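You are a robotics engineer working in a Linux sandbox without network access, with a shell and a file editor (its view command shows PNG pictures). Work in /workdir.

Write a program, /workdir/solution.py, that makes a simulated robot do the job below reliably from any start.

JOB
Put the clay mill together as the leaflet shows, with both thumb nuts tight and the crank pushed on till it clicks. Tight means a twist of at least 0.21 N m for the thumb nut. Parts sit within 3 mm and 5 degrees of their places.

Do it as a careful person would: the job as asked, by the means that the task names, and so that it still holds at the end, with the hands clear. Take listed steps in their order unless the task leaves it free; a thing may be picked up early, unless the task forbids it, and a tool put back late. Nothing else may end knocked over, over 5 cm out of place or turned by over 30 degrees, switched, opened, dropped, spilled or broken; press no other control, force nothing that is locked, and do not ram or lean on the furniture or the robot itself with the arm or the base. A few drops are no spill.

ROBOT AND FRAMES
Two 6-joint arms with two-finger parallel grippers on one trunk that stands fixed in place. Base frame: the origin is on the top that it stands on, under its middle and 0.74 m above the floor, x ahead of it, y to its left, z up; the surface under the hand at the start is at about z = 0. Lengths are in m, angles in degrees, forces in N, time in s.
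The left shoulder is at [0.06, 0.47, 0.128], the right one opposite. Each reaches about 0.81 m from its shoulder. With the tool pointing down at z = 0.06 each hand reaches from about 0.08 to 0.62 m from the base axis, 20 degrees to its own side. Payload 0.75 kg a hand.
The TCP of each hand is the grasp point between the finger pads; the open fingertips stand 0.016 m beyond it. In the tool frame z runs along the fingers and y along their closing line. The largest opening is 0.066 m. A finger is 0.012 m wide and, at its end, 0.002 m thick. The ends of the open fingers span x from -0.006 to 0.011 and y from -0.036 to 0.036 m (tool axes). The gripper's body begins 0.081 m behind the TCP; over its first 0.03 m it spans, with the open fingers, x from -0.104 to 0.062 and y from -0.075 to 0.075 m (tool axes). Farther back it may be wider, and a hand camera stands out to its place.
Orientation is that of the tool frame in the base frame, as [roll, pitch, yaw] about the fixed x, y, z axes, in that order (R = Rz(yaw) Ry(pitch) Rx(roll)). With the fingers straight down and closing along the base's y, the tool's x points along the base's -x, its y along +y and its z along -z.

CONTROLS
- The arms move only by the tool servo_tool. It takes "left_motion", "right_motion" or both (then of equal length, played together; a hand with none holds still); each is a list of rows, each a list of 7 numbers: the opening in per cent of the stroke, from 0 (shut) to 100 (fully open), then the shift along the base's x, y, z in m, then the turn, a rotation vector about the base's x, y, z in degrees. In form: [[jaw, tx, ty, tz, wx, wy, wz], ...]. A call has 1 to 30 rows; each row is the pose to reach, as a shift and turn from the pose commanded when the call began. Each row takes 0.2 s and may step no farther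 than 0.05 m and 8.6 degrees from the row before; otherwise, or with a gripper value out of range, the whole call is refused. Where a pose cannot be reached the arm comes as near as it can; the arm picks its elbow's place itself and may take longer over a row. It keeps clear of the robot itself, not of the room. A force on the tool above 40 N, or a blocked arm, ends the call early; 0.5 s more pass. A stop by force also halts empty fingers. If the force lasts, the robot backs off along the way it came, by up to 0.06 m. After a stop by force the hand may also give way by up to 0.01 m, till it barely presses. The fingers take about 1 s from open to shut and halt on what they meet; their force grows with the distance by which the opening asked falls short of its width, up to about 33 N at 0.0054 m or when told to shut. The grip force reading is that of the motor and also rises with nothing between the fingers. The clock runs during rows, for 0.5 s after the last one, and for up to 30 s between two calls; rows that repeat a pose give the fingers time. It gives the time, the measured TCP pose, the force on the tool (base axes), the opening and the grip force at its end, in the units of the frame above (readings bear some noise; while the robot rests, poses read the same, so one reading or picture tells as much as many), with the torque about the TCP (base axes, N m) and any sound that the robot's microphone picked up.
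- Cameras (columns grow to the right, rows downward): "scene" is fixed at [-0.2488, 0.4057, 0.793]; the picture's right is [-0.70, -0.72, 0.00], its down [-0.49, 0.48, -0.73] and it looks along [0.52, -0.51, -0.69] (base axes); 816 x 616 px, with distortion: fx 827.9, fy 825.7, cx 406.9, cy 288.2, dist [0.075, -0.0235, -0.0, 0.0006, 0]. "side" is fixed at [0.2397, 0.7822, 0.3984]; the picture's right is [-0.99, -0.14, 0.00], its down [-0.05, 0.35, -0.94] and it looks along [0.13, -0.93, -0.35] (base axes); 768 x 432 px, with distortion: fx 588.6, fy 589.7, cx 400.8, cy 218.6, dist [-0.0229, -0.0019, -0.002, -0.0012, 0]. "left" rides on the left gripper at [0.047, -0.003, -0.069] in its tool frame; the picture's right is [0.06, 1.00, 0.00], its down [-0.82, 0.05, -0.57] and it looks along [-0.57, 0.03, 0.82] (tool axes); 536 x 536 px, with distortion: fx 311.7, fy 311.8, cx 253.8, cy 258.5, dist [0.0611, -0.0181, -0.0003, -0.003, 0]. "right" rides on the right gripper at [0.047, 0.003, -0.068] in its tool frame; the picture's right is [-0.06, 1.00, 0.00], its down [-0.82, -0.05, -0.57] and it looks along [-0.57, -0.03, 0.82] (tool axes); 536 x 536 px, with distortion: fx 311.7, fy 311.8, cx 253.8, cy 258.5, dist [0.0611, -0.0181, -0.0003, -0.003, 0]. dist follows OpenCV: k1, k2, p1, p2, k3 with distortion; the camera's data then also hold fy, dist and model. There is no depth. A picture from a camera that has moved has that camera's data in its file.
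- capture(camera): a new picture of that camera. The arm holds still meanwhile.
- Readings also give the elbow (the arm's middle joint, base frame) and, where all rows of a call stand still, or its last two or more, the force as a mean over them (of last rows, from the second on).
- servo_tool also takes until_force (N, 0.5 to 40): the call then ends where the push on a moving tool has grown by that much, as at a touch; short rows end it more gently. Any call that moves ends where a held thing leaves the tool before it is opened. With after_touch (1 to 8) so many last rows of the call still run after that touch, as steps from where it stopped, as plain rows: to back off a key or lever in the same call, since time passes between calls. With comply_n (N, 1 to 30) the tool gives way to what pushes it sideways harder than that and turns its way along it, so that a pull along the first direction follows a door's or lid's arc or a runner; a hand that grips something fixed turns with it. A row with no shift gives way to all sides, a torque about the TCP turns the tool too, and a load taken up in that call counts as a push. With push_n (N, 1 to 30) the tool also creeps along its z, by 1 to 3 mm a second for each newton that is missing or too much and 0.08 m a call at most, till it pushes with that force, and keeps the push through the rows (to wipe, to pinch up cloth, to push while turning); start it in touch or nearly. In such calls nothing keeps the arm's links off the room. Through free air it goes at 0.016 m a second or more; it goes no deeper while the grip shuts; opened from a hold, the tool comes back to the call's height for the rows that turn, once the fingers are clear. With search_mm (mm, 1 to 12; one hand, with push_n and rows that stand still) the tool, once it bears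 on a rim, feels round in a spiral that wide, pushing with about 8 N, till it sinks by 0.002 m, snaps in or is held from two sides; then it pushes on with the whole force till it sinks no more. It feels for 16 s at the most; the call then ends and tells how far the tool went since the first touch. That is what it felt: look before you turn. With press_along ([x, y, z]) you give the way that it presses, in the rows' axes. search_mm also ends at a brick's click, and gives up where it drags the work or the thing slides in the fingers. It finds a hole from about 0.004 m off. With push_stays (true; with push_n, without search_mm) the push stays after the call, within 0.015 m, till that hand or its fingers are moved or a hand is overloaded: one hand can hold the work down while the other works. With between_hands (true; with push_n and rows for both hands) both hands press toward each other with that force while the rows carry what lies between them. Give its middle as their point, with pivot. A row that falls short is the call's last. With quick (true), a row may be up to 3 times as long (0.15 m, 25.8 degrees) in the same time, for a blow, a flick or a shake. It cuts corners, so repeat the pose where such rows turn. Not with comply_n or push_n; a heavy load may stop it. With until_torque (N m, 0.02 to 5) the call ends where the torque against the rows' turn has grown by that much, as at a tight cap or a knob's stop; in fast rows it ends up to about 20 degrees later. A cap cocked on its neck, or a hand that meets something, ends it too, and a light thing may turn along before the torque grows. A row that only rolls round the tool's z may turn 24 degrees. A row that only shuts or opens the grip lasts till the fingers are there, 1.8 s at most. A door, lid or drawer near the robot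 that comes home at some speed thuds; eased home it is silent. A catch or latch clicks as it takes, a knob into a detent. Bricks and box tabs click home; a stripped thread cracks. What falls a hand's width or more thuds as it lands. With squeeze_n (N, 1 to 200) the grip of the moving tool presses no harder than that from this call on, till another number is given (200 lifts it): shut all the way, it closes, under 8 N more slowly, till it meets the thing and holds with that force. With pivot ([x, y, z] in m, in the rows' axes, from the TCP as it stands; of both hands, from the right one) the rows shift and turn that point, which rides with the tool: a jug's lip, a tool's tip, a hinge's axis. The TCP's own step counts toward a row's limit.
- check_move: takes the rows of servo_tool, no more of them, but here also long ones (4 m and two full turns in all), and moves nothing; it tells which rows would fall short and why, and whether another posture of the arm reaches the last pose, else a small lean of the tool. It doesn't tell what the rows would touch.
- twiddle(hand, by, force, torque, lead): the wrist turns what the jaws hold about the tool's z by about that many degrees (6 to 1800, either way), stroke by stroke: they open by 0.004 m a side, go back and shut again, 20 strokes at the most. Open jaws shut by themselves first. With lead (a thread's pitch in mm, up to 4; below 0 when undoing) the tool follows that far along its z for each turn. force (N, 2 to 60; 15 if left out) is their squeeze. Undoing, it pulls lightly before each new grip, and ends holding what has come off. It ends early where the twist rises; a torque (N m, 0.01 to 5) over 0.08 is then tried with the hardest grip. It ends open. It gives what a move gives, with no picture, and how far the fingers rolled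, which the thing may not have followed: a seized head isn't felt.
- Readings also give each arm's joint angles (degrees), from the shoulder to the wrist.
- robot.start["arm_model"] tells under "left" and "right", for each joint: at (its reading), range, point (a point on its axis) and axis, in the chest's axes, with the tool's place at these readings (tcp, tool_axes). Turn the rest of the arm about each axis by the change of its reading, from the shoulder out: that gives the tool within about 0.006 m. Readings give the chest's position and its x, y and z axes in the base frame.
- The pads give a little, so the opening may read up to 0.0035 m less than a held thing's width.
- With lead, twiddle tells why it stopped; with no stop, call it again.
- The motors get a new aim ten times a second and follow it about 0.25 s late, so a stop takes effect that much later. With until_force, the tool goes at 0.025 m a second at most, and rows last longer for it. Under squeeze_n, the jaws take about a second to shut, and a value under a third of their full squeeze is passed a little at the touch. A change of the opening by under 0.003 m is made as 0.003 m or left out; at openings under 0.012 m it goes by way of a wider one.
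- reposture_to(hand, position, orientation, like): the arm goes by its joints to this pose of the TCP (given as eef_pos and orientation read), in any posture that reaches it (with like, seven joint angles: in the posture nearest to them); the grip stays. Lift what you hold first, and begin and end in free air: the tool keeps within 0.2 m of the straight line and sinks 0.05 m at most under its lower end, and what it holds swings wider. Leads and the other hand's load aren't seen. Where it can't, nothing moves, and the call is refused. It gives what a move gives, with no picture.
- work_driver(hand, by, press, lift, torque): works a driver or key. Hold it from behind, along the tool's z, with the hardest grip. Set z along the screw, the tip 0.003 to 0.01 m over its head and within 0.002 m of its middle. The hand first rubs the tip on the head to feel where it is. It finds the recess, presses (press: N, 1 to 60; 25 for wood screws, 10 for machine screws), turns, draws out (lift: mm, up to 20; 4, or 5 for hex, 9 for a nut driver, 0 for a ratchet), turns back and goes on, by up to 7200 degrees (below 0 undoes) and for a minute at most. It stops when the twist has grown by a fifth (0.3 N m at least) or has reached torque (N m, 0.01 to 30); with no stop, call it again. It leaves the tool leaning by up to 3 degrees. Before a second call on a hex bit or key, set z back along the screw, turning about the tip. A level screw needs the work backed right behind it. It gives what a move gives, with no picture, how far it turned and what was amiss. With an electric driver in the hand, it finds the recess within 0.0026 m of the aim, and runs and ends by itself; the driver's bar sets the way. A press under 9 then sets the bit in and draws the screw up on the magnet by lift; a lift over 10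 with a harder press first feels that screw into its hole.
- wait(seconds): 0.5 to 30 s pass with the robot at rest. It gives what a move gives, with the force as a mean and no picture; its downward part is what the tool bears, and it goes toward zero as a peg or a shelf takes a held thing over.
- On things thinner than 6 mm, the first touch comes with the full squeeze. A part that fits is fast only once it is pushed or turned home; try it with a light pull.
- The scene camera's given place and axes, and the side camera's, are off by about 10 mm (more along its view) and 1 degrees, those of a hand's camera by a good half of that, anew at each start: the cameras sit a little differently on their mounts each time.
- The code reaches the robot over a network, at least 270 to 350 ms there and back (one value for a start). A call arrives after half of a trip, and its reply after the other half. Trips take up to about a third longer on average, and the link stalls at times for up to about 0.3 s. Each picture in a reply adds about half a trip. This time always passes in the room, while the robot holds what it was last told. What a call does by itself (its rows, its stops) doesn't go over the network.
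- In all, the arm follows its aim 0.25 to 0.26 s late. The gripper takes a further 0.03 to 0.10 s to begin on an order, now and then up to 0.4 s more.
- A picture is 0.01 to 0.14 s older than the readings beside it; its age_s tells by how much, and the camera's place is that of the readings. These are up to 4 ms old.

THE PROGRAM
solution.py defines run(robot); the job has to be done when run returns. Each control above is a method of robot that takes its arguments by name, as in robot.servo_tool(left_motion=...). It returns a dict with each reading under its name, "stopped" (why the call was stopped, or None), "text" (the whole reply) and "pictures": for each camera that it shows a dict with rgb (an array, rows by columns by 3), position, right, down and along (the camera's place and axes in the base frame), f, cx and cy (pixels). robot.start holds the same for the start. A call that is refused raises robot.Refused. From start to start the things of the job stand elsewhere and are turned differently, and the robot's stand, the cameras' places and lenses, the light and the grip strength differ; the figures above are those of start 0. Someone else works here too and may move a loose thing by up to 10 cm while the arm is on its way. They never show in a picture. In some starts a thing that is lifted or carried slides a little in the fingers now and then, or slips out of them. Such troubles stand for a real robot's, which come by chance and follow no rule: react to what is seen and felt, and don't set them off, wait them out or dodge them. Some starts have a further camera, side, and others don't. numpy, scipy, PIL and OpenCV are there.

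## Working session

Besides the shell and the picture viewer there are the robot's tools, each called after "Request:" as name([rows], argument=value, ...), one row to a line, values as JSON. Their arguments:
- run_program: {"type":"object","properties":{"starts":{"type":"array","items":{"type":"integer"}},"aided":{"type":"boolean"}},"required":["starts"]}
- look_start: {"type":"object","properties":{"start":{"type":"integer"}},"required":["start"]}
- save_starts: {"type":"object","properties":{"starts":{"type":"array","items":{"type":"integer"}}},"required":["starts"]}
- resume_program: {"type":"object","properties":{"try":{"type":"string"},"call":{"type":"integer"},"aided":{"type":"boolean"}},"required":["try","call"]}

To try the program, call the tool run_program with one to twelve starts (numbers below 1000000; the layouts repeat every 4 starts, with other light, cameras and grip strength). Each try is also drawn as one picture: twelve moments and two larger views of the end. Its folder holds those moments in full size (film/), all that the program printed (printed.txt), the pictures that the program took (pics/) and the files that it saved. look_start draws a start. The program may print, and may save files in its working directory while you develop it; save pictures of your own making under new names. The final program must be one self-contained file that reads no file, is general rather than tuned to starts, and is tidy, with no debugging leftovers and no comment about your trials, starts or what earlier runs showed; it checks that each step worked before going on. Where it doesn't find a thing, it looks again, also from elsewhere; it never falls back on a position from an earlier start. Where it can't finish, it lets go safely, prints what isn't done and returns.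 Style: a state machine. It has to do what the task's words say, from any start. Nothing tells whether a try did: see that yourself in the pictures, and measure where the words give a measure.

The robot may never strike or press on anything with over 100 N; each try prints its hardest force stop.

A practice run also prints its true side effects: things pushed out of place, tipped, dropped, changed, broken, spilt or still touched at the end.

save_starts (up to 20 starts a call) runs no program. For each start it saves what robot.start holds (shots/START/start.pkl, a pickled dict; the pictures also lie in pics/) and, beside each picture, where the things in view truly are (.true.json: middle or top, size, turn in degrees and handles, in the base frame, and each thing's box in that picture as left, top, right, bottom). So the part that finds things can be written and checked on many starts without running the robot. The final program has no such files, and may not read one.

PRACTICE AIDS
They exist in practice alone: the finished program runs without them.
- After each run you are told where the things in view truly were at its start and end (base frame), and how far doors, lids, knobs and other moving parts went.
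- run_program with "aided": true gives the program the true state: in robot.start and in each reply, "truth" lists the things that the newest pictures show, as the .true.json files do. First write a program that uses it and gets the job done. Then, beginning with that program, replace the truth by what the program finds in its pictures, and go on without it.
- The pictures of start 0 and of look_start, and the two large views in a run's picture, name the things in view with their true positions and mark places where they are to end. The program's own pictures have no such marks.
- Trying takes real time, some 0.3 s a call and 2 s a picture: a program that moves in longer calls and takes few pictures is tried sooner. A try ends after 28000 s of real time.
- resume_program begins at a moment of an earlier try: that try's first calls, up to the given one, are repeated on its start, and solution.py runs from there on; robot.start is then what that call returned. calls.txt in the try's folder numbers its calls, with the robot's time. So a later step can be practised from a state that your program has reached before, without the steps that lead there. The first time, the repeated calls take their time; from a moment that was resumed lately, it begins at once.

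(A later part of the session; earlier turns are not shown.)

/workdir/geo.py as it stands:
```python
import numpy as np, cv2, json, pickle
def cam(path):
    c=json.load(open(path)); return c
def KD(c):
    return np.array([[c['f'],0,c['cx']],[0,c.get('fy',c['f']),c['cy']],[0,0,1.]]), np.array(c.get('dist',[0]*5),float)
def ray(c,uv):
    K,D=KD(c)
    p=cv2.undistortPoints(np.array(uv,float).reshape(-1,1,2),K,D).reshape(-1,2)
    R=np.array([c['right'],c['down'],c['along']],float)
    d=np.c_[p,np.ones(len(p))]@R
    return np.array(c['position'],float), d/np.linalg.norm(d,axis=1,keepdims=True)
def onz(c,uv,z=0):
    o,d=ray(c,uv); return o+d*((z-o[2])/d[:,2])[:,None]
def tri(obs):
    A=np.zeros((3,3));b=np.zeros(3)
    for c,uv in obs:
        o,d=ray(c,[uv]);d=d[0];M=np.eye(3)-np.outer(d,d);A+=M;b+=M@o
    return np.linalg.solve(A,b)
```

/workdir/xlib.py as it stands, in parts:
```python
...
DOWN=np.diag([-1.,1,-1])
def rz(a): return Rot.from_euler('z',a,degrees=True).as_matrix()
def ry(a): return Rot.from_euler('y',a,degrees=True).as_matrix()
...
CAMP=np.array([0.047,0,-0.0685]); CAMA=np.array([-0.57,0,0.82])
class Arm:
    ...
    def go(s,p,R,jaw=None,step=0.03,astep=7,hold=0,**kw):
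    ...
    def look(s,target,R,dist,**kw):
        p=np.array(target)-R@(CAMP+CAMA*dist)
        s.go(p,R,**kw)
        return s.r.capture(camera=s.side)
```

View /workdir/v/a.png

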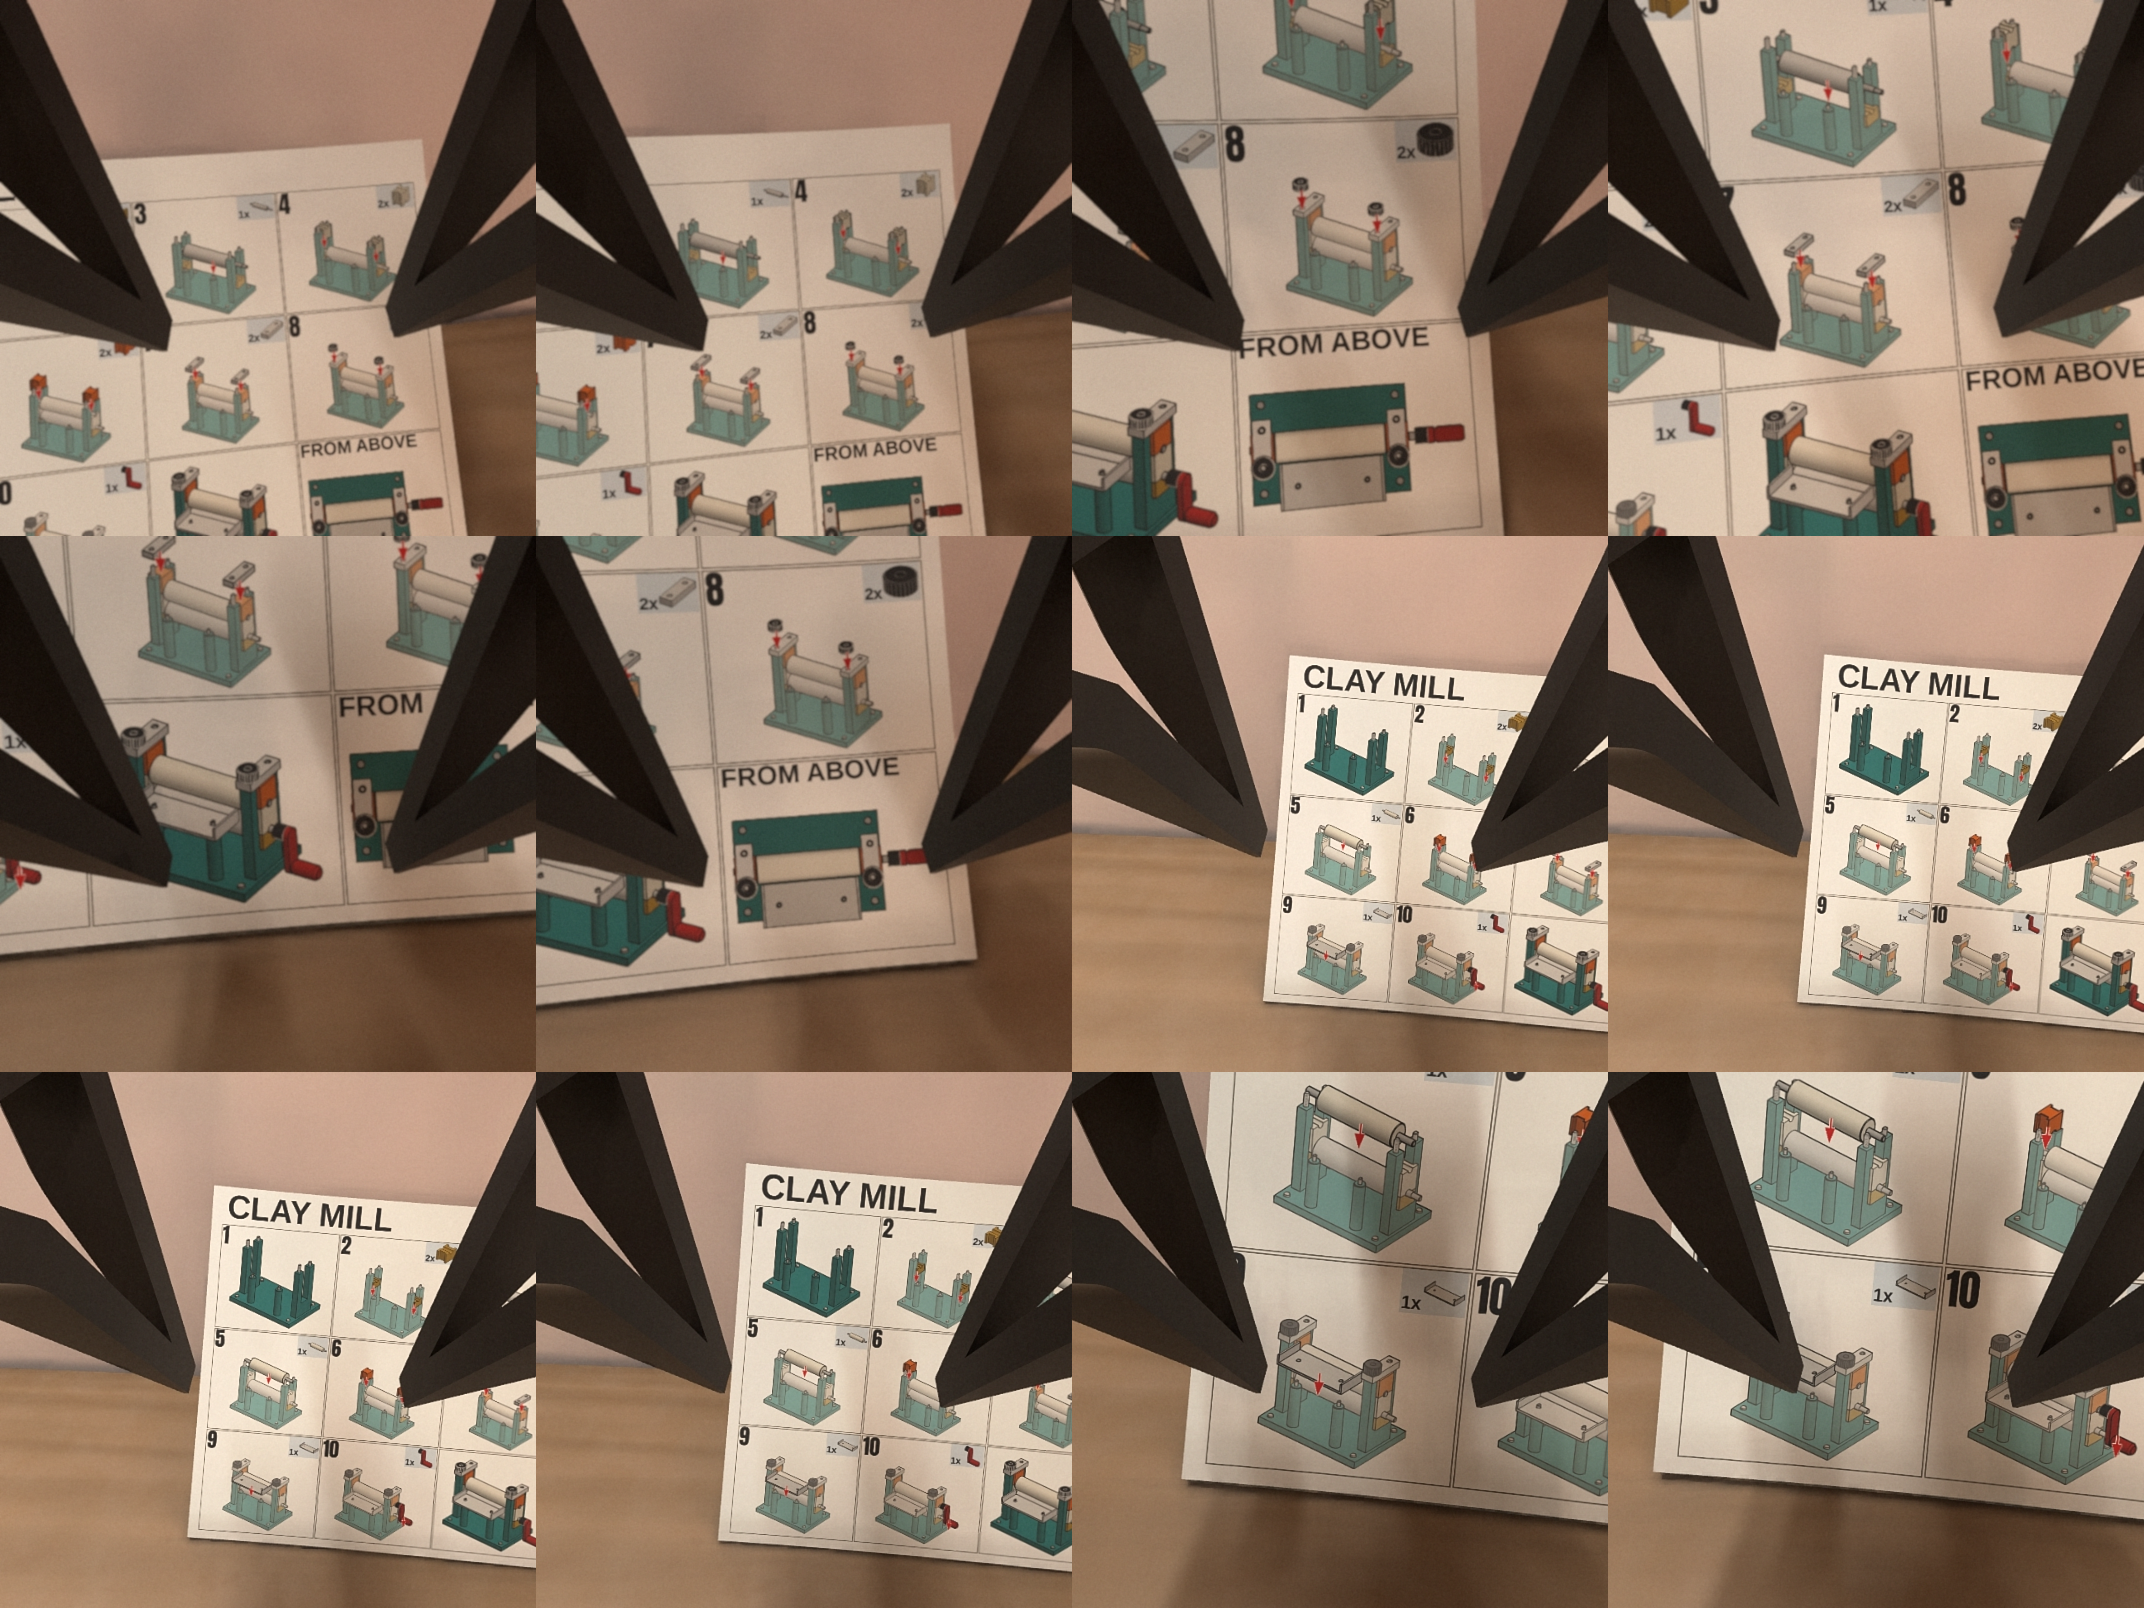

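```bash
cd /workdir; python3 -c "
import cv2,glob,numpy as np,json,pickle
ims=[]
for s in range(8):
  d=pickle.load(open(f'shots/{s}/start.pkl','rb'))
  print(s,d['left_eef_pos'],d['left_orientation'],d['right_eef_pos'],d['right_orientation'],d['chest position'],d['arm_model']['left']['point'][1],d['arm_model']['right']['point'][1],d['left_gripper_width'])
  for c in ('left','right'):
    im=cv2.imread(f'shots/{s}/pics/000_{c}.png');p=d['pictures'][c]
    from scipy.spatial.transform import Rotation as Rot
    R=Rot.from_euler('xyz',d[c+'_orientation'],degrees=True).as_matrix()
    np.set_printoptions(precision=4,suppress=True)
    print('   ',im.shape,p['f'],p['cx'],p['cy'],p['dist'],R.T@(p['position']-d[c+'_eef_pos']),R.T@p['along'],R.T@p['right'])
    ims.append(cv2.resize(cv2.rotate(im,cv2.ROTATE_180),(450,450)))
cv2.imwrite('v/a.png',np.vstack([np.hstack(ims[i:i+4]) for i in (0,4,8,12)]))
"
```

```text
0 [0.2672, 0.1085, 0.286] [179.3, -0.5, 179.7] [0.3058, -0.1755, 0.2864] [-179.3, -0.6, -179.9] [0.0, 0.0001, 0.1282] [0.06, 0.47, 0.0] [0.06, -0.47, 0.0] 0.0659
    (536, 536, 3) 311.7 253.8 258.5 [ 0.0611 -0.0181 -0.0003 -0.003   0.    ] [ 0.0475 -0.0026 -0.069 ] [-0.5743  0.0347  0.8179] [0.0607 0.9982 0.0003]
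    (536, 536, 3) 311.7 253.8 258.5 [ 0.0611 -0.0181 -0.0003 -0.003   0.    ] [ 0.0468  0.0028 -0.0687] [-0.5741 -0.0337  0.8181] [-0.0587  0.9984  0.0001]
1 [0.3044, 0.2879, 0.3313] [179.5, -0.5, 180.0] [0.3008, -0.4698, 0.3252] [-179.9, -0.6, -179.9] [-0.0001, -0.0, 0.1281] [0.06, 0.47, 0.0] [0.06, -0.47, 0.0] 0.0659
    (536, 536, 3) 311.7 253.8 258.5 [ 0.0611 -0.0181 -0.0003 -0.003   0.    ] [ 0.0464 -0.003  -0.069 ] [-0.5731  0.0338  0.8188] [0.0594 0.9982 0.0003]
    (536, 536, 3) 311.7 253.8 258.5 [ 0.0611 -0.0181 -0.0003 -0.003   0.    ] [ 0.0469  0.0032 -0.0685] [-0.5731 -0.0363  0.8187] [-0.0608  0.9982  0.0017]
2 [0.3194, 0.3222, 0.2876] [179.7, -0.6, 180.0] [0.3007, -0.4691, 0.3249] [179.9, -0.7, -180.0] [-0.0, -0.0001, 0.1278] [0.06, 0.47, 0.0] [0.06, -0.47, 0.0] 0.066
    (536, 536, 3) 311.7 253.8 258.5 [ 0.0611 -0.0181 -0.0003 -0.003   0.    ] [ 0.0472 -0.0033 -0.069 ] [-0.5749  0.0351  0.8175] [ 0.0603  0.9982 -0.0005]
    (536, 536, 3) 311.7 253.8 258.5 [ 0.0611 -0.0181 -0.0003 -0.003   0.    ] [ 0.0472  0.0024 -0.0684] [-0.5736 -0.034   0.8184] [-0.0596  0.9982 -0.0002]
3 [0.2925, 0.1992, 0.2869] [179.4, -0.5, 179.7] [0.2844, -0.05, 0.2853] [-179.2, -0.4, -179.8] [-0.0001, -0.0001, 0.128] [0.06, 0.47, 0.0] [0.06, -0.47, 0.0] 0.0659
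    (536, 536, 3) 311.7 253.8 258.5 [ 0.0611 -0.0181 -0.0003 -0.003   0.    ] [ 0.0473 -0.0021 -0.069 ] [-0.5737  0.0337  0.8183] [0.0602 0.9981 0.001 ]
    (536, 536, 3) 311.7 253.8 258.5 [ 0.0611 -0.0181 -0.0003 -0.003   0.    ] [ 0.0471  0.003  -0.0684] [-0.5731 -0.0356  0.8188] [-0.06    0.9982  0.0014]
4 [0.3214, 0.1458, 0.2861] [179.4, -0.6, 179.7] [0.3085, -0.1723, 0.3079] [-179.3, -0.6, -179.8] [0.0001, 0.0001, 0.1278] [0.06, 0.47, 0.0] [0.06, -0.47, 0.0] 0.0661
    (536, 536, 3) 311.7 253.8 258.5 [ 0.0611 -0.0181 -0.0003 -0.003   0.    ] [ 0.047  -0.0026 -0.0689] [-0.574   0.0355  0.8182] [ 0.061   0.9982 -0.0005]
    (536, 536, 3) 311.7 253.8 258.5 [ 0.0611 -0.0181 -0.0003 -0.003   0.    ] [ 0.0474  0.0034 -0.0688] [-0.5739 -0.0342  0.8182] [-0.0594  0.9983  0.0002]
5 [0.2855, 0.2096, 0.2867] [179.4, -0.4, 179.9] [0.301, -0.4699, 0.3251] [-179.9, -0.6, -179.9] [0.0001, 0.0, 0.1278] [0.06, 0.47, 0.0] [0.06, -0.47, 0.0] 0.0661
    (536, 536, 3) 311.7 253.8 258.5 [ 0.0611 -0.0181 -0.0003 -0.003   0.    ] [ 0.0466 -0.0031 -0.0692] [-0.5725  0.0355  0.8191] [0.0622 0.998  0.0003]
    (536, 536, 3) 311.7 253.8 258.5 [ 0.0611 -0.0181 -0.0003 -0.003   0.    ] [ 0.047   0.0033 -0.0685] [-0.5732 -0.0348  0.8187] [-0.0587  0.9983  0.0012]
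6 [0.2886, 0.3032, 0.2873] [179.5, -0.6, 179.9] [0.3004, -0.4691, 0.325] [179.9, -0.7, 180.0] [-0.0001, -0.0002, 0.1278] [0.06, 0.47, 0.0] [0.06, -0.47, 0.0] 0.0659
    (536, 536, 3) 311.7 253.8 258.5 [ 0.0611 -0.0181 -0.0003 -0.003   0.    ] [ 0.0472 -0.0023 -0.0689] [-0.5753  0.035   0.8173] [0.0611 0.9981 0.0004]
    (536, 536, 3) 311.7 253.8 258.5 [ 0.0611 -0.0181 -0.0003 -0.003   0.    ] [ 0.0478  0.0029 -0.068 ] [-0.5744 -0.033   0.8179] [-0.0585  0.9983 -0.0007]
7 [0.3309, 0.3176, 0.313] [179.5, -0.5, 179.9] [0.2837, -0.0534, 0.2853] [-179.1, -0.4, -179.8] [0.0001, -0.0, 0.1278] [0.06, 0.47, 0.0] [0.06, -0.47, 0.0] 0.0659
    (536, 536, 3) 311.7 253.8 258.5 [ 0.0611 -0.0181 -0.0003 -0.003   0.    ] [ 0.0463 -0.0031 -0.0691] [-0.5744  0.0339  0.8179] [0.0604 0.9982 0.0011]
    (536, 536, 3) 311.7 253.8 258.5 [ 0.0611 -0.0181 -0.0003 -0.003   0.    ] [ 0.0467  0.0024 -0.0686] [-0.574  -0.0333  0.8182] [-0.0587  0.9982 -0.0004]
```

View /workdir/v/a.png

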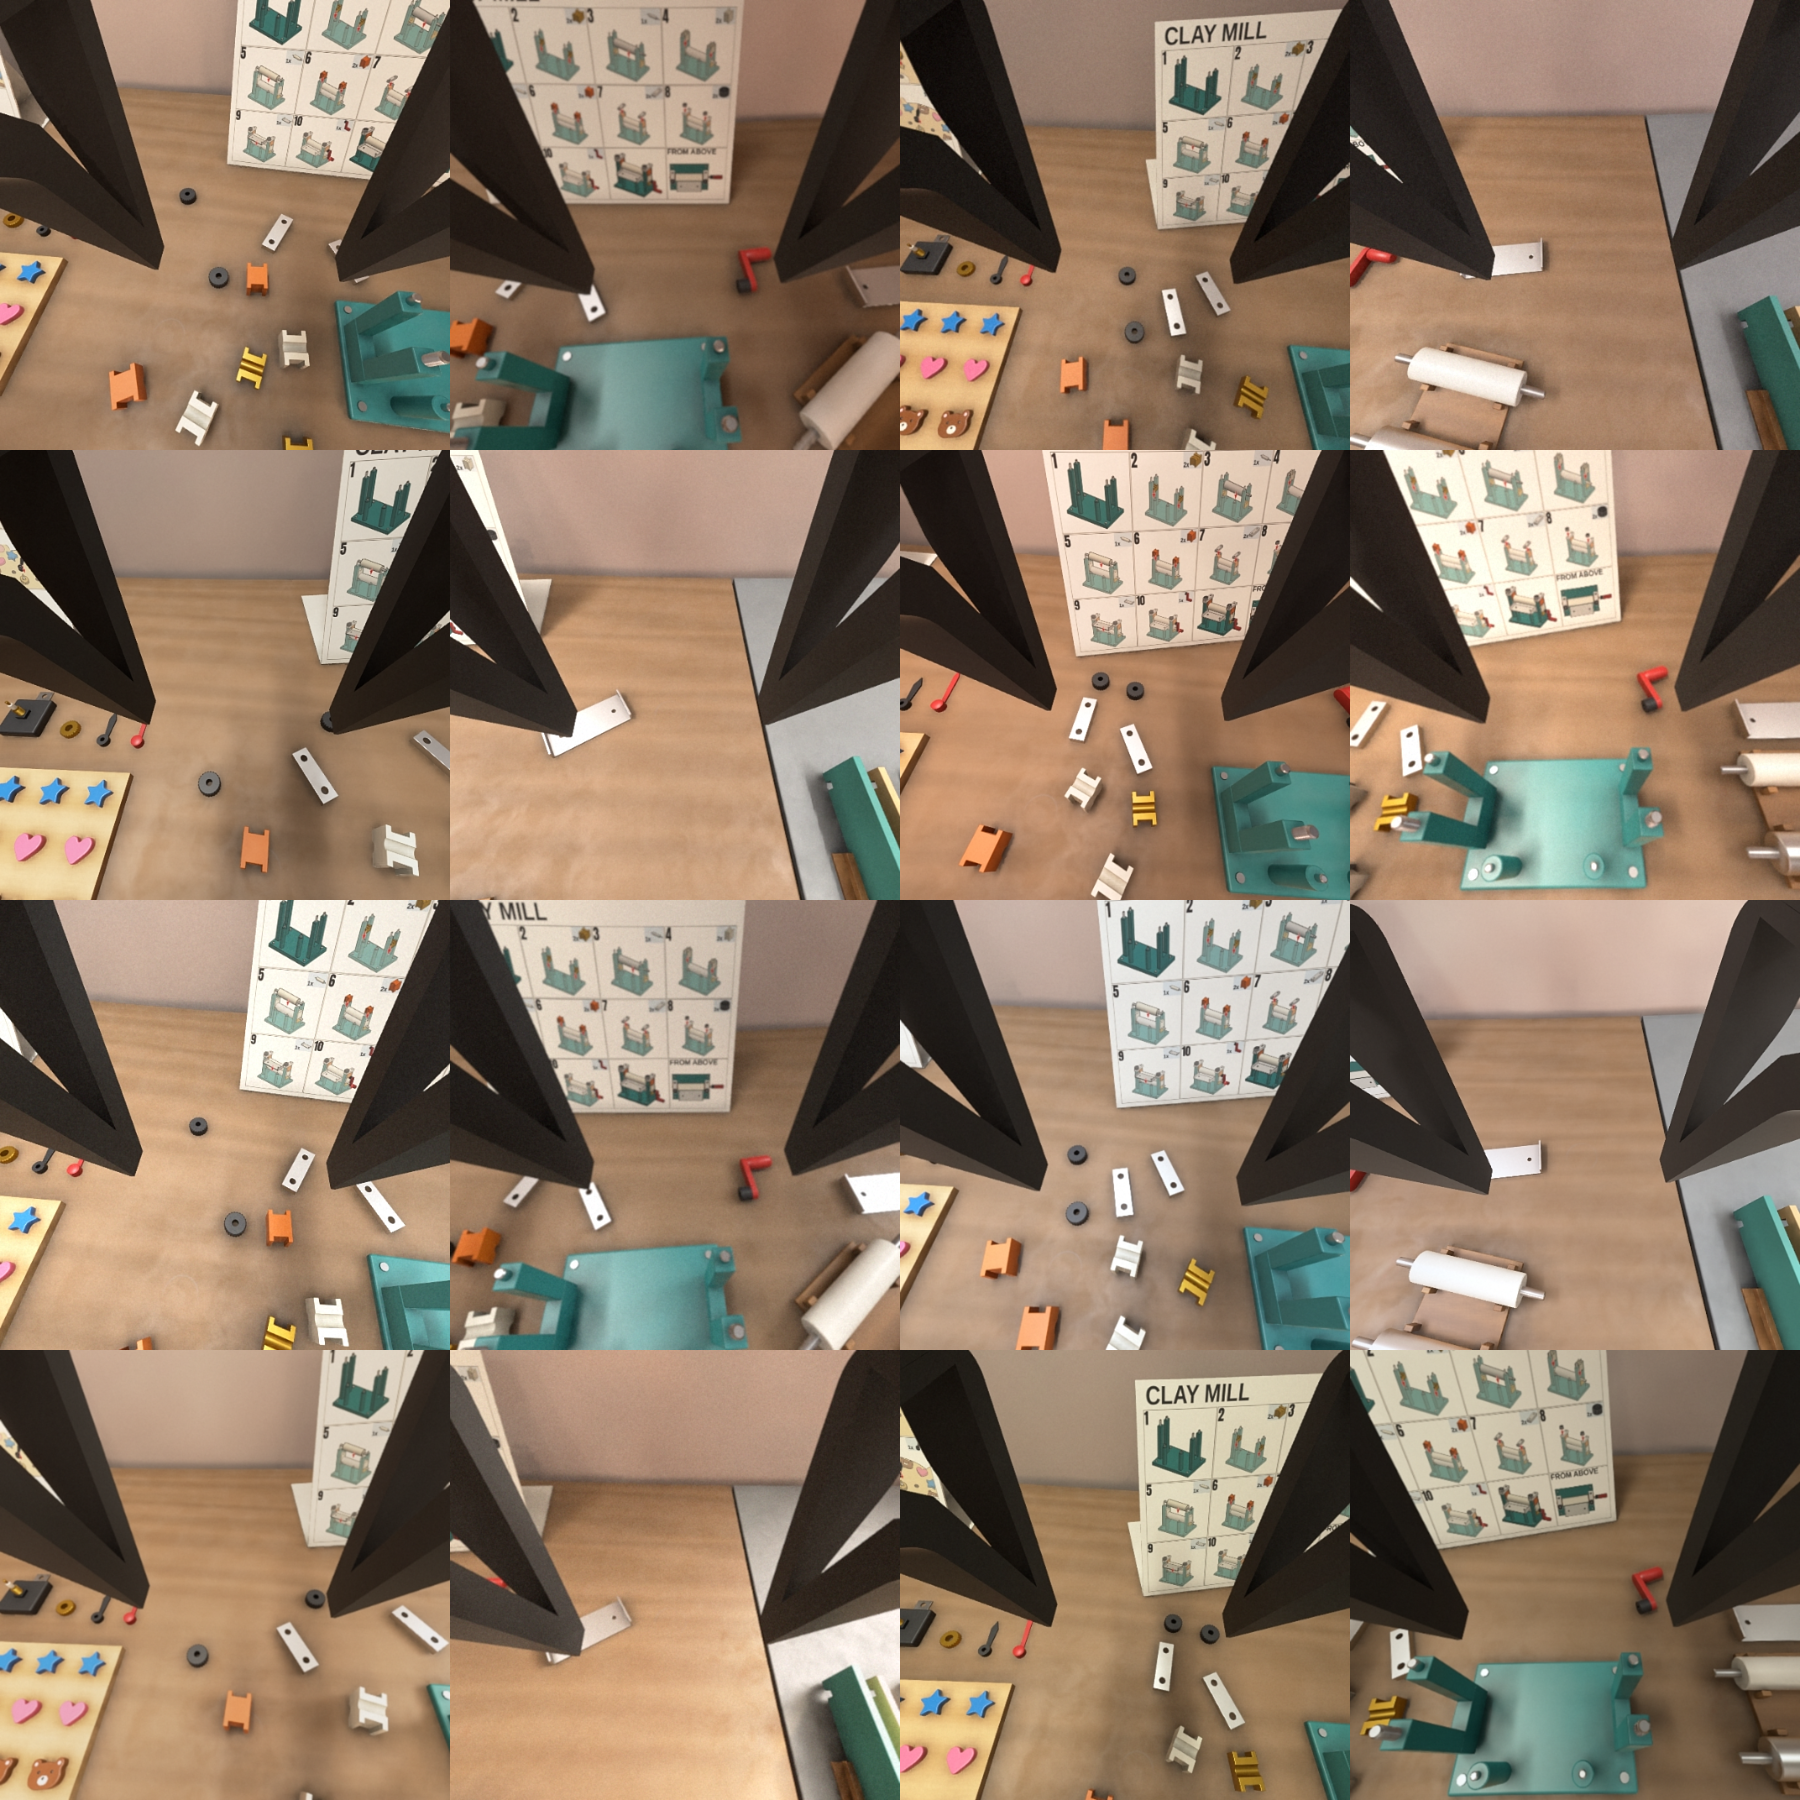

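```bash
cd /workdir; python3 -c "
from geo import *
np.set_printoptions(precision=4,suppress=True)
P={0:[(314,340),(381,394),(482,319)],1:[(1115-816,355),(1168-816,407),(1259-816,339)],2:[(291,955-616),(345,1004-616),(438,940-616)],3:[(1178-816,997-616),(1259-816,969-616),(1127-816,917-616)],5:[(1117-816,383),(1177-816,438),(1286-816,373)]}
for s,p in P.items(): print(s,onz(cam(f'shots/{s}/pics/000_scene.json'),p))
"
cat >> xlib.py <<'E'
def ik(side,p,R):
    S=np.array([0.06,0.47 if side=='left' else -0.47,0.128])
    W=np.array(p)-0.1997*R[:,2]-S
    r=np.hypot(W[0],W[1]);d=np.linalg.norm(W);a,b=0.30584,0.3
    if d>a+b-0.004: return None
    th=np.degrees(np.arctan2(r,W[2]));al=np.degrees(np.arccos((a*a+d*d-b*b)/(2*a*d)));be=np.degrees(np.arccos((b*b+d*d-a*a)/(2*b*d)))
    j2=th-al-11.2;fa=th+be;az=np.degrees(np.arctan2(W[1],W[0]))
    f=rz(az)@ry(fa)
    t=f.T@R
    j6=np.degrees(np.arccos(t[2,2]));j5=np.degrees(np.arctan2(t[1,2],t[0,2]))
    g=(rz(j5)@ry(j6)).T@t
    j7=np.degrees(np.arctan2(g[1,0],g[0,0]))
    return np.array([az,j2,fa-j2,j5,j6,j7])
def ok(side,p,R):
    j=ik(side,p,R)
    return j is not None and j[1]<68 and j[4]<124 and abs(j[5])<172
def tcp_for(target,R,dist): return np.array(target)-R@(CAMP+CAMA*dist)
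E
python3 -c "
from xlib import *
print(ik('left',[0.2672, 0.1085, 0.286],Rot.from_euler('xyz',[179.3,-0.5,179.7],degrees=True).as_matrix()))
print(ik('right',[0.3058, -0.1755, 0.2864],Rot.from_euler('xyz',[-179.3, -0.6, -179.9],degrees=True).as_matrix()))
"
```

```text
0 [[ 0.3678 -0.024   0.    ]
 [ 0.2402 -0.025  -0.    ]
 [ 0.2406 -0.2103  0.    ]]
1 [[ 0.3333  0.0995  0.    ]
 [ 0.2085  0.0971  0.    ]
 [ 0.2065 -0.0844  0.    ]]
2 [[ 0.3686  0.0964 -0.    ]
 [ 0.2449  0.0867  0.    ]
 [ 0.2388 -0.0953  0.    ]]
3 [[ 0.3322  0.0771  0.    ]
 [ 0.2069  0.0825  0.    ]
 [ 0.3336 -0.1114  0.    ]]
5 [[ 0.3278  0.0845  0.    ]
 [ 0.2004  0.0827  0.    ]
 [ 0.2024 -0.098   0.    ]]
[-60.1414  14.134   60.152   -0.0841 106.5704 -59.8618]
[ 50.145    6.7842  70.2762   0.0107 103.8615  50.0439]
```

```bash
cd /workdir; cat > ex2.py <<'E'
def run(robot):
    L=Arm(robot,'left');Rr=Arm(robot,'right')
    def view(A,tg,yaw,pitch,dist,via=0.0):
        R=rz(yaw)@ry(-pitch)@DOWN
        p=tcp_for(tg,R,dist)
        if not ok(A.side,p,R): print('skip',tg,yaw,pitch,dist,ik(A.side,p,R)); return
        if via:
            q=A.cp.copy();q[2]=max(via,q[2]);A.go(q,A.cR)
            q=p.copy();q[2]=max(via,q[2]);A.go(q,R)
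        print('VIEW',tg,yaw,pitch,dist)
        A.look(tg,R,dist,hold=2)
    L.go([0.30,0.35,0.25],DOWN)
    F=np.array([0.266,-0.003,0])
    Rr.go([0.3,-0.25,0.27],DOWN)
    for yaw,pitch,tg,dist in [(0,0,(0.03,0,0.08),0.27),(0,0,(0.05,0,0.07),0.22),(0,0,(0.05,-0.075,0.1),0.16),(0,-15,(0.03,-0.075,0.1),0.15),(45,0,(0.03,0,0.08),0.24),(90,0,(0,0.03,0.08),0.24),(90,0,(0,0.1,0.1),0.16),(90,25,(0,0.05,0.1),0.26),(135,0,(0,0.0,0.08),0.24),(170,0,(-0.03,0,0.08),0.24)]:
        view(Rr,F+tg,yaw,pitch,dist)
    Rr.go([0.3,-0.2,0.25],rz(80)@DOWN)
    # rollers, crank, guide
    view(Rr,(0.2,-0.41,0.03),0,0,0.16,0.15)
    view(Rr,(0.18,-0.41,0.03),70,15,0.13)
    view(Rr,(0.27,-0.31,0.03),0,0,0.24)
    view(Rr,(0.47,-0.34,0.0),0,0,0.17)
    view(Rr,(0.447,-0.32,0.0),80,0,0.18)
    view(Rr,(0.45,-0.13,0.0),0,0,0.14,0.15)
    view(Rr,(0.44,-0.11,0.0),80,0,0.14)
    Rr.go([0.3,-0.3,0.25],DOWN)
    for tg in [(0.279,0.148,0.011),(0.296,0.226,0.019),(0.286,0.373,0.016),(0.379,0.242,0.006),(0.345,0.298,0.007)]:
        for yaw,pitch in [(0,0),(-70,15)]:
            view(L,np.array(tg)+rz(yaw)@[0.015,0,0],yaw,pitch,0.145,0.1)
    view(L,(0.42,-0.11,0.01),-85,25,0.3,0.15)
    view(L,(0.42,-0.11,0.01),-85,45,0.2,0.15)
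    view(L,(0.42,-0.11,0.01),-85,55,0.17,0.15)
    L.go([0.4,0.2,0.25],rz(-60)@DOWN)
    view(L,F+(0,0.03,0.1),-90,25,0.2)
    view(L,F+(0,0.03,0.1),-60,25,0.2)
    view(L,F+(0,0.05,0.1),-45,0,0.18)
    L.go([0.3,0.3,0.25],DOWN)
E
cat xlib.py ex2.py > solution.py
```

```text
(no output)
```

Request:
run_program(starts=[1], aided=true)

```text
start 1: the program ran to its end; ended at 159 s after 100 calls; force stops 3, the hardest at 50 N; side effects: none; picture: runs/004_start1/film.png
truly, at the start (base frame, m): brass bearing middle [0.15, 0.116, 0.011], turned -64.0 degrees; middle bearing middle [0.221, 0.222, 0.019], turned -113.0 degrees; top bearing middle [0.286, 0.373, 0.016], turned -80.0 degrees; bridge bar middle [0.412, 0.182, 0.006], turned -65.0 degrees; brass bearing middle [0.279, 0.148, 0.011], turned -116.0 degrees; middle bearing middle [0.296, 0.226, 0.019], turned -101.0 degrees; top bearing middle [0.226, 0.311, 0.016], turned -86.0 degrees; bridge bar middle [0.379, 0.242, 0.006], turned -78.0 degrees; drive roller middle [0.199, -0.317, 0.026], turned -14.0 degrees; top roller middle [0.281, -0.327, 0.026], turned 166.0 degrees; feed guide middle [0.447, -0.34, 0.009], turned -85.0 degrees; thumb nut middle [0.345, 0.298, 0.007], turned -67.0 degrees; thumb nut middle [0.432, 0.317, 0.007], turned -96.0 degrees; crank middle [0.436, -0.129, 0.01], turned -12.0 degrees; roller rest middle [0.241, -0.317, 0.014], turned -104.0 degrees; header sign middle [0.225, -0.695, 0.044], turned 0.0 degrees
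truly, at the end (base frame, m): brass bearing middle [0.15, 0.116, 0.011], turned -64.0 degrees; middle bearing middle [0.221, 0.222, 0.019], turned -113.0 degrees; top bearing middle [0.286, 0.373, 0.016], turned -80.0 degrees; bridge bar middle [0.412, 0.182, 0.006], turned -65.0 degrees; brass bearing middle [0.199, 0.191, 0.011], turned -118.0 degrees; middle bearing middle [0.296, 0.226, 0.019], turned -101.0 degrees; top bearing middle [0.226, 0.311, 0.016], turned -86.0 degrees; bridge bar middle [0.379, 0.242, 0.006], turned -78.0 degrees; drive roller middle [0.199, -0.317, 0.026], turned -14.0 degrees; top roller middle [0.281, -0.327, 0.026], turned 166.0 degrees; feed guide middle [0.447, -0.34, 0.009], turned -85.0 degrees; thumb nut middle [0.345, 0.298, 0.007], turned -67.0 degrees; thumb nut middle [0.432, 0.317, 0.007], turned -96.0 degrees; crank middle [0.436, -0.129, 0.01], turned -12.0 degrees; roller rest middle [0.241, -0.317, 0.014], turned -104.0 degrees; pegged heart middle [0.284, 0.501, 0.016], turned -92.0 degrees
0.9, -0.3, 1.9] w 0.0659 None []
    ["left joints allow a turn about the tool's z of: [110.0, -240.0]", 'stops so far: 3, the hardest at 50 N']
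VIEW (0.42, -0.11, 0.01) -85 45 0.2
left t 138.4 cmd [0.41   0.0045 0.0302] err [-1.1854  0.0324  2.7475] [-0.1805  0.9061 -0.82  ] F [0.6, 0.1, 2.3] w 0.0659 None []
    ["left joints allow a turn about the tool's z of: [90.0, -260.0]", 'stops so far: 3, the hardest at 50 N']
left t 140.5 cmd [0.41   0.0045 0.15  ] err [ -0.4854   0.8324 -19.9   ] [ 1.1525  2.4239 -0.2354] F [-0.5, -0.6, -3.5] w 0.0659 None []
    ["left joints allow a turn about the tool's z of: [110.0, -240.0]", 'stops so far: 3, the hardest at 50 N']
left t 141.8 cmd [ 0.4124 -0.0236  0.15  ] err [ 0.7563 -0.5694  0.7   ] [ 0.4528  0.561  -0.735 ] F [1.2, 1.1, 2.6] w 0.0659 None []
    ["left joints allow a turn about the tool's z of: [90.0, -250.0]", 'stops so far: 3, the hardest at 50 N']
VIEW (0.42, -0.11, 0.01) -85 55 0.17
left t 144.0 cmd [ 0.4124 -0.0236  0.0098] err [-1.6437  0.3306  6.7091] [-0.4172  0.1951 -1.0285] F [-0.8, 3.4, 7.1] w 0.0655 None []
    ["left joints allow a turn about the tool's z of: [60.0, -280.0]", 'stops so far: 3, the hardest at 50 N']
left t 147.7 cmd [0.4  0.2  0.25] err [-1.8 -5.4 -0.9] [-0.3381  1.1898 -0.1969] F [-5.7, 4.0, -2.8] w 0.0659 None []
    ["left joints allow a turn about the tool's z of: [150.0, -190.0]", 'stops so far: 3, the hardest at 50 N']
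VIEW [0.266 0.027 0.1  ] -90 25 0.2
left t 150.1 cmd [0.266  0.1281 0.1582] err [-1.4    -1.9827 -3.437 ] [ 0.7961  1.4569 -0.3661] F [4.1, -5.0, 0.6] w 0.0659 None []
    ["left joints allow a turn about the tool's z of: [120.0, -220.0]", 'stops so far: 3, the hardest at 50 N']
VIEW [0.266 0.027 0.1  ] -60 25 0.2
left t 152.8 cmd [0.2155 0.1145 0.1582] err [ 1.1413 -1.8402 -2.337 ] [ 0.2409  0.9801 -0.1337] F [1.9, -4.7, 0.9] w 0.0659 None []
    ["left joints allow a turn about the tool's z of: [180.0, -160.0]", 'stops so far: 3, the hardest at 50 N']
VIEW [0.266 0.047 0.1  ] -45 0 0.18
left t 155.5 cmd [0.2267 0.0863 0.1791] err [-0.0849  0.1849  0.2   ] [ 0.2123  0.2119 -0.1   ] F [-2.1, 4.9, -2.3] w 0.0659 None []
    ["left joints allow a turn about the tool's z of: [190.0, -150.0]", 'stops so far: 3, the hardest at 50 N']
left t 158.4 cmd [0.3  0.3  0.25] err [ 3.2 -2.6 -0.1] [-0.2999  0.1003 -0.0997] F [3.5, -2.1, 2.9] w 0.0659 None []
    ["left joints allow a turn about the tool's z of: [210.0, -140.0]", 'stops so far: 3, the hardest at 50 N']
```

```bash
cd /workdir; grep -v "joints allow" runs/004_start1/printed.txt | grep -E "VIEW|skip|stopp|RESY" | cut -c1-330; cat > mont.py <<'E'
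import cv2,glob,numpy as np,sys,os
def mont(fs,out,cols=3,size=536,rot=True):
    ims=[]
    for f in fs:
        im=cv2.imread(f)
        if rot and ('left' in f or 'right' in f): im=cv2.rotate(im,cv2.ROTATE_180)
        im=cv2.resize(im,(size,size),interpolation=cv2.INTER_AREA if size<im.shape[0] else cv2.INTER_CUBIC)
        cv2.putText(im,os.path.basename(f)[:-4],(5,18),0,0.6,(0,255,255),2)
        ims.append(im)
    while len(ims)%cols: ims.append(ims[0]*0)
    cv2.imwrite(out,np.vstack([np.hstack(ims[i:i+cols]) for i in range(0,len(ims),cols)]))
if __name__=='__main__':
    fs=sorted(glob.glob(sys.argv[1]+'/pics/*.png'))
    fs=[f for f in fs if not os.path.basename(f).startswith('000')]
    print(len(fs))
    mont(fs[int(sys.argv[2]):int(sys.argv[3])],sys.argv[4],int(sys.argv[5]) if len(sys.argv)>5 else 3,int(sys.argv[6]) if len(sys.argv)>6 else 536)
E
python3 mont.py runs/004_start1 0 9 v/a.png;python3 mont.py runs/004_start1 9 18 v/b.png; ls runs/004_start1/pics | head -30
```

```text
VIEW [ 0.296 -0.003  0.08 ] 0 0 0.27
VIEW [ 0.316 -0.003  0.07 ] 0 0 0.22
VIEW [ 0.316 -0.078  0.1  ] 0 0 0.16
right t 11.6 cmd [ 0.2718 -0.078   0.1627] err [-26.   41.4   1.9] [ 3.4776 -1.3142  6.2423] F [0.3, 1.5, -4.2] w 0.0651 stopped in row 5 (right hand): the force on the tool passed its limit at 47 N (the readings are from after the stop); the commanded pose is now the measured one []
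RESYNC
VIEW [ 0.296 -0.078  0.1  ] 0 -15 0.15
right t 13.9 cmd [ 0.2729 -0.078   0.1626] err [-28.3175  38.5      5.3925] [ 5.7245 -2.5252  6.2568] F [1.4, 3.9, 0.3] w 0.0608 stopped in row 5 (right hand): the force on the tool passed its limit at 50 N (the readings are from after the stop); the commanded pose is now the measured one []
RESYNC
VIEW [ 0.296 -0.003  0.08 ] 45 0 0.24
VIEW [0.266 0.027 0.08 ] 90 0 0.24
skip [0.266 0.097 0.1  ] 90 0 0.16 None
VIEW [0.266 0.047 0.1  ] 90 25 0.26
VIEW [ 0.266 -0.003  0.08 ] 135 0 0.24
VIEW [ 0.236 -0.003  0.08 ] 170 0 0.24
VIEW (0.2, -0.41, 0.03) 0 0 0.16
VIEW (0.18, -0.41, 0.03) 70 15 0.13
RESYNC
VIEW (0.27, -0.31, 0.03) 0 0 0.24
VIEW (0.47, -0.34, 0.0) 0 0 0.17
VIEW (0.447, -0.32, 0.0) 80 0 0.18
VIEW (0.45, -0.13, 0.0) 0 0 0.14
VIEW (0.44, -0.11, 0.0) 80 0 0.14
VIEW [0.294 0.148 0.011] 0 0 0.145
left t 70.1 cmd [0.2584 0.148  0.0614] err [ 4.35 -2.4  21.  ] [-2.3336 -1.3433 -2.8276] F [0.6, 0.0, 0.3] w 0.0659 stopped in row 4 (left hand): the force on the tool passed its limit at 44 N (the readings are from after the stop); the commanded pose is now the measured one []
RESYNC
VIEW [0.2841 0.1339 0.011 ] -70 15 0.145
VIEW [0.311 0.226 0.019] 0 0 0.145
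VIEW [0.3011 0.2119 0.019 ] -70 15 0.145
VIEW [0.301 0.373 0.016] 0 0 0.145
VIEW [0.2911 0.3589 0.016 ] -70 15 0.145
VIEW [0.394 0.242 0.006] 0 0 0.145
VIEW [0.3841 0.2279 0.006 ] -70 15 0.145
VIEW [0.36  0.298 0.007] 0 0 0.145
VIEW [0.3501 0.2839 0.007 ] -70 15 0.145
VIEW (0.42, -0.11, 0.01) -85 25 0.3
VIEW (0.42, -0.11, 0.01) -85 45 0.2
VIEW (0.42, -0.11, 0.01) -85 55 0.17
VIEW [0.266 0.027 0.1  ] -90 25 0.2
VIEW [0.266 0.027 0.1  ] -60 25 0.2
VIEW [0.266 0.047 0.1  ] -45 0 0.18
32
32
000_left.json
000_left.png
000_right.json
000_right.png
000_scene.json
000_scene.png
000_side.json
000_side.png
005_right.json
005_right.png
007_right.json
007_right.png
009_right.json
009_right.png
012_right.json
012_right.png
014_right.json
014_right.png
017_right.json
017_right.png
019_right.json
019_right.png
022_right.json
022_right.png
024_right.json
024_right.png
031_right.json
031_right.png
033_right.json
033_right.png
```

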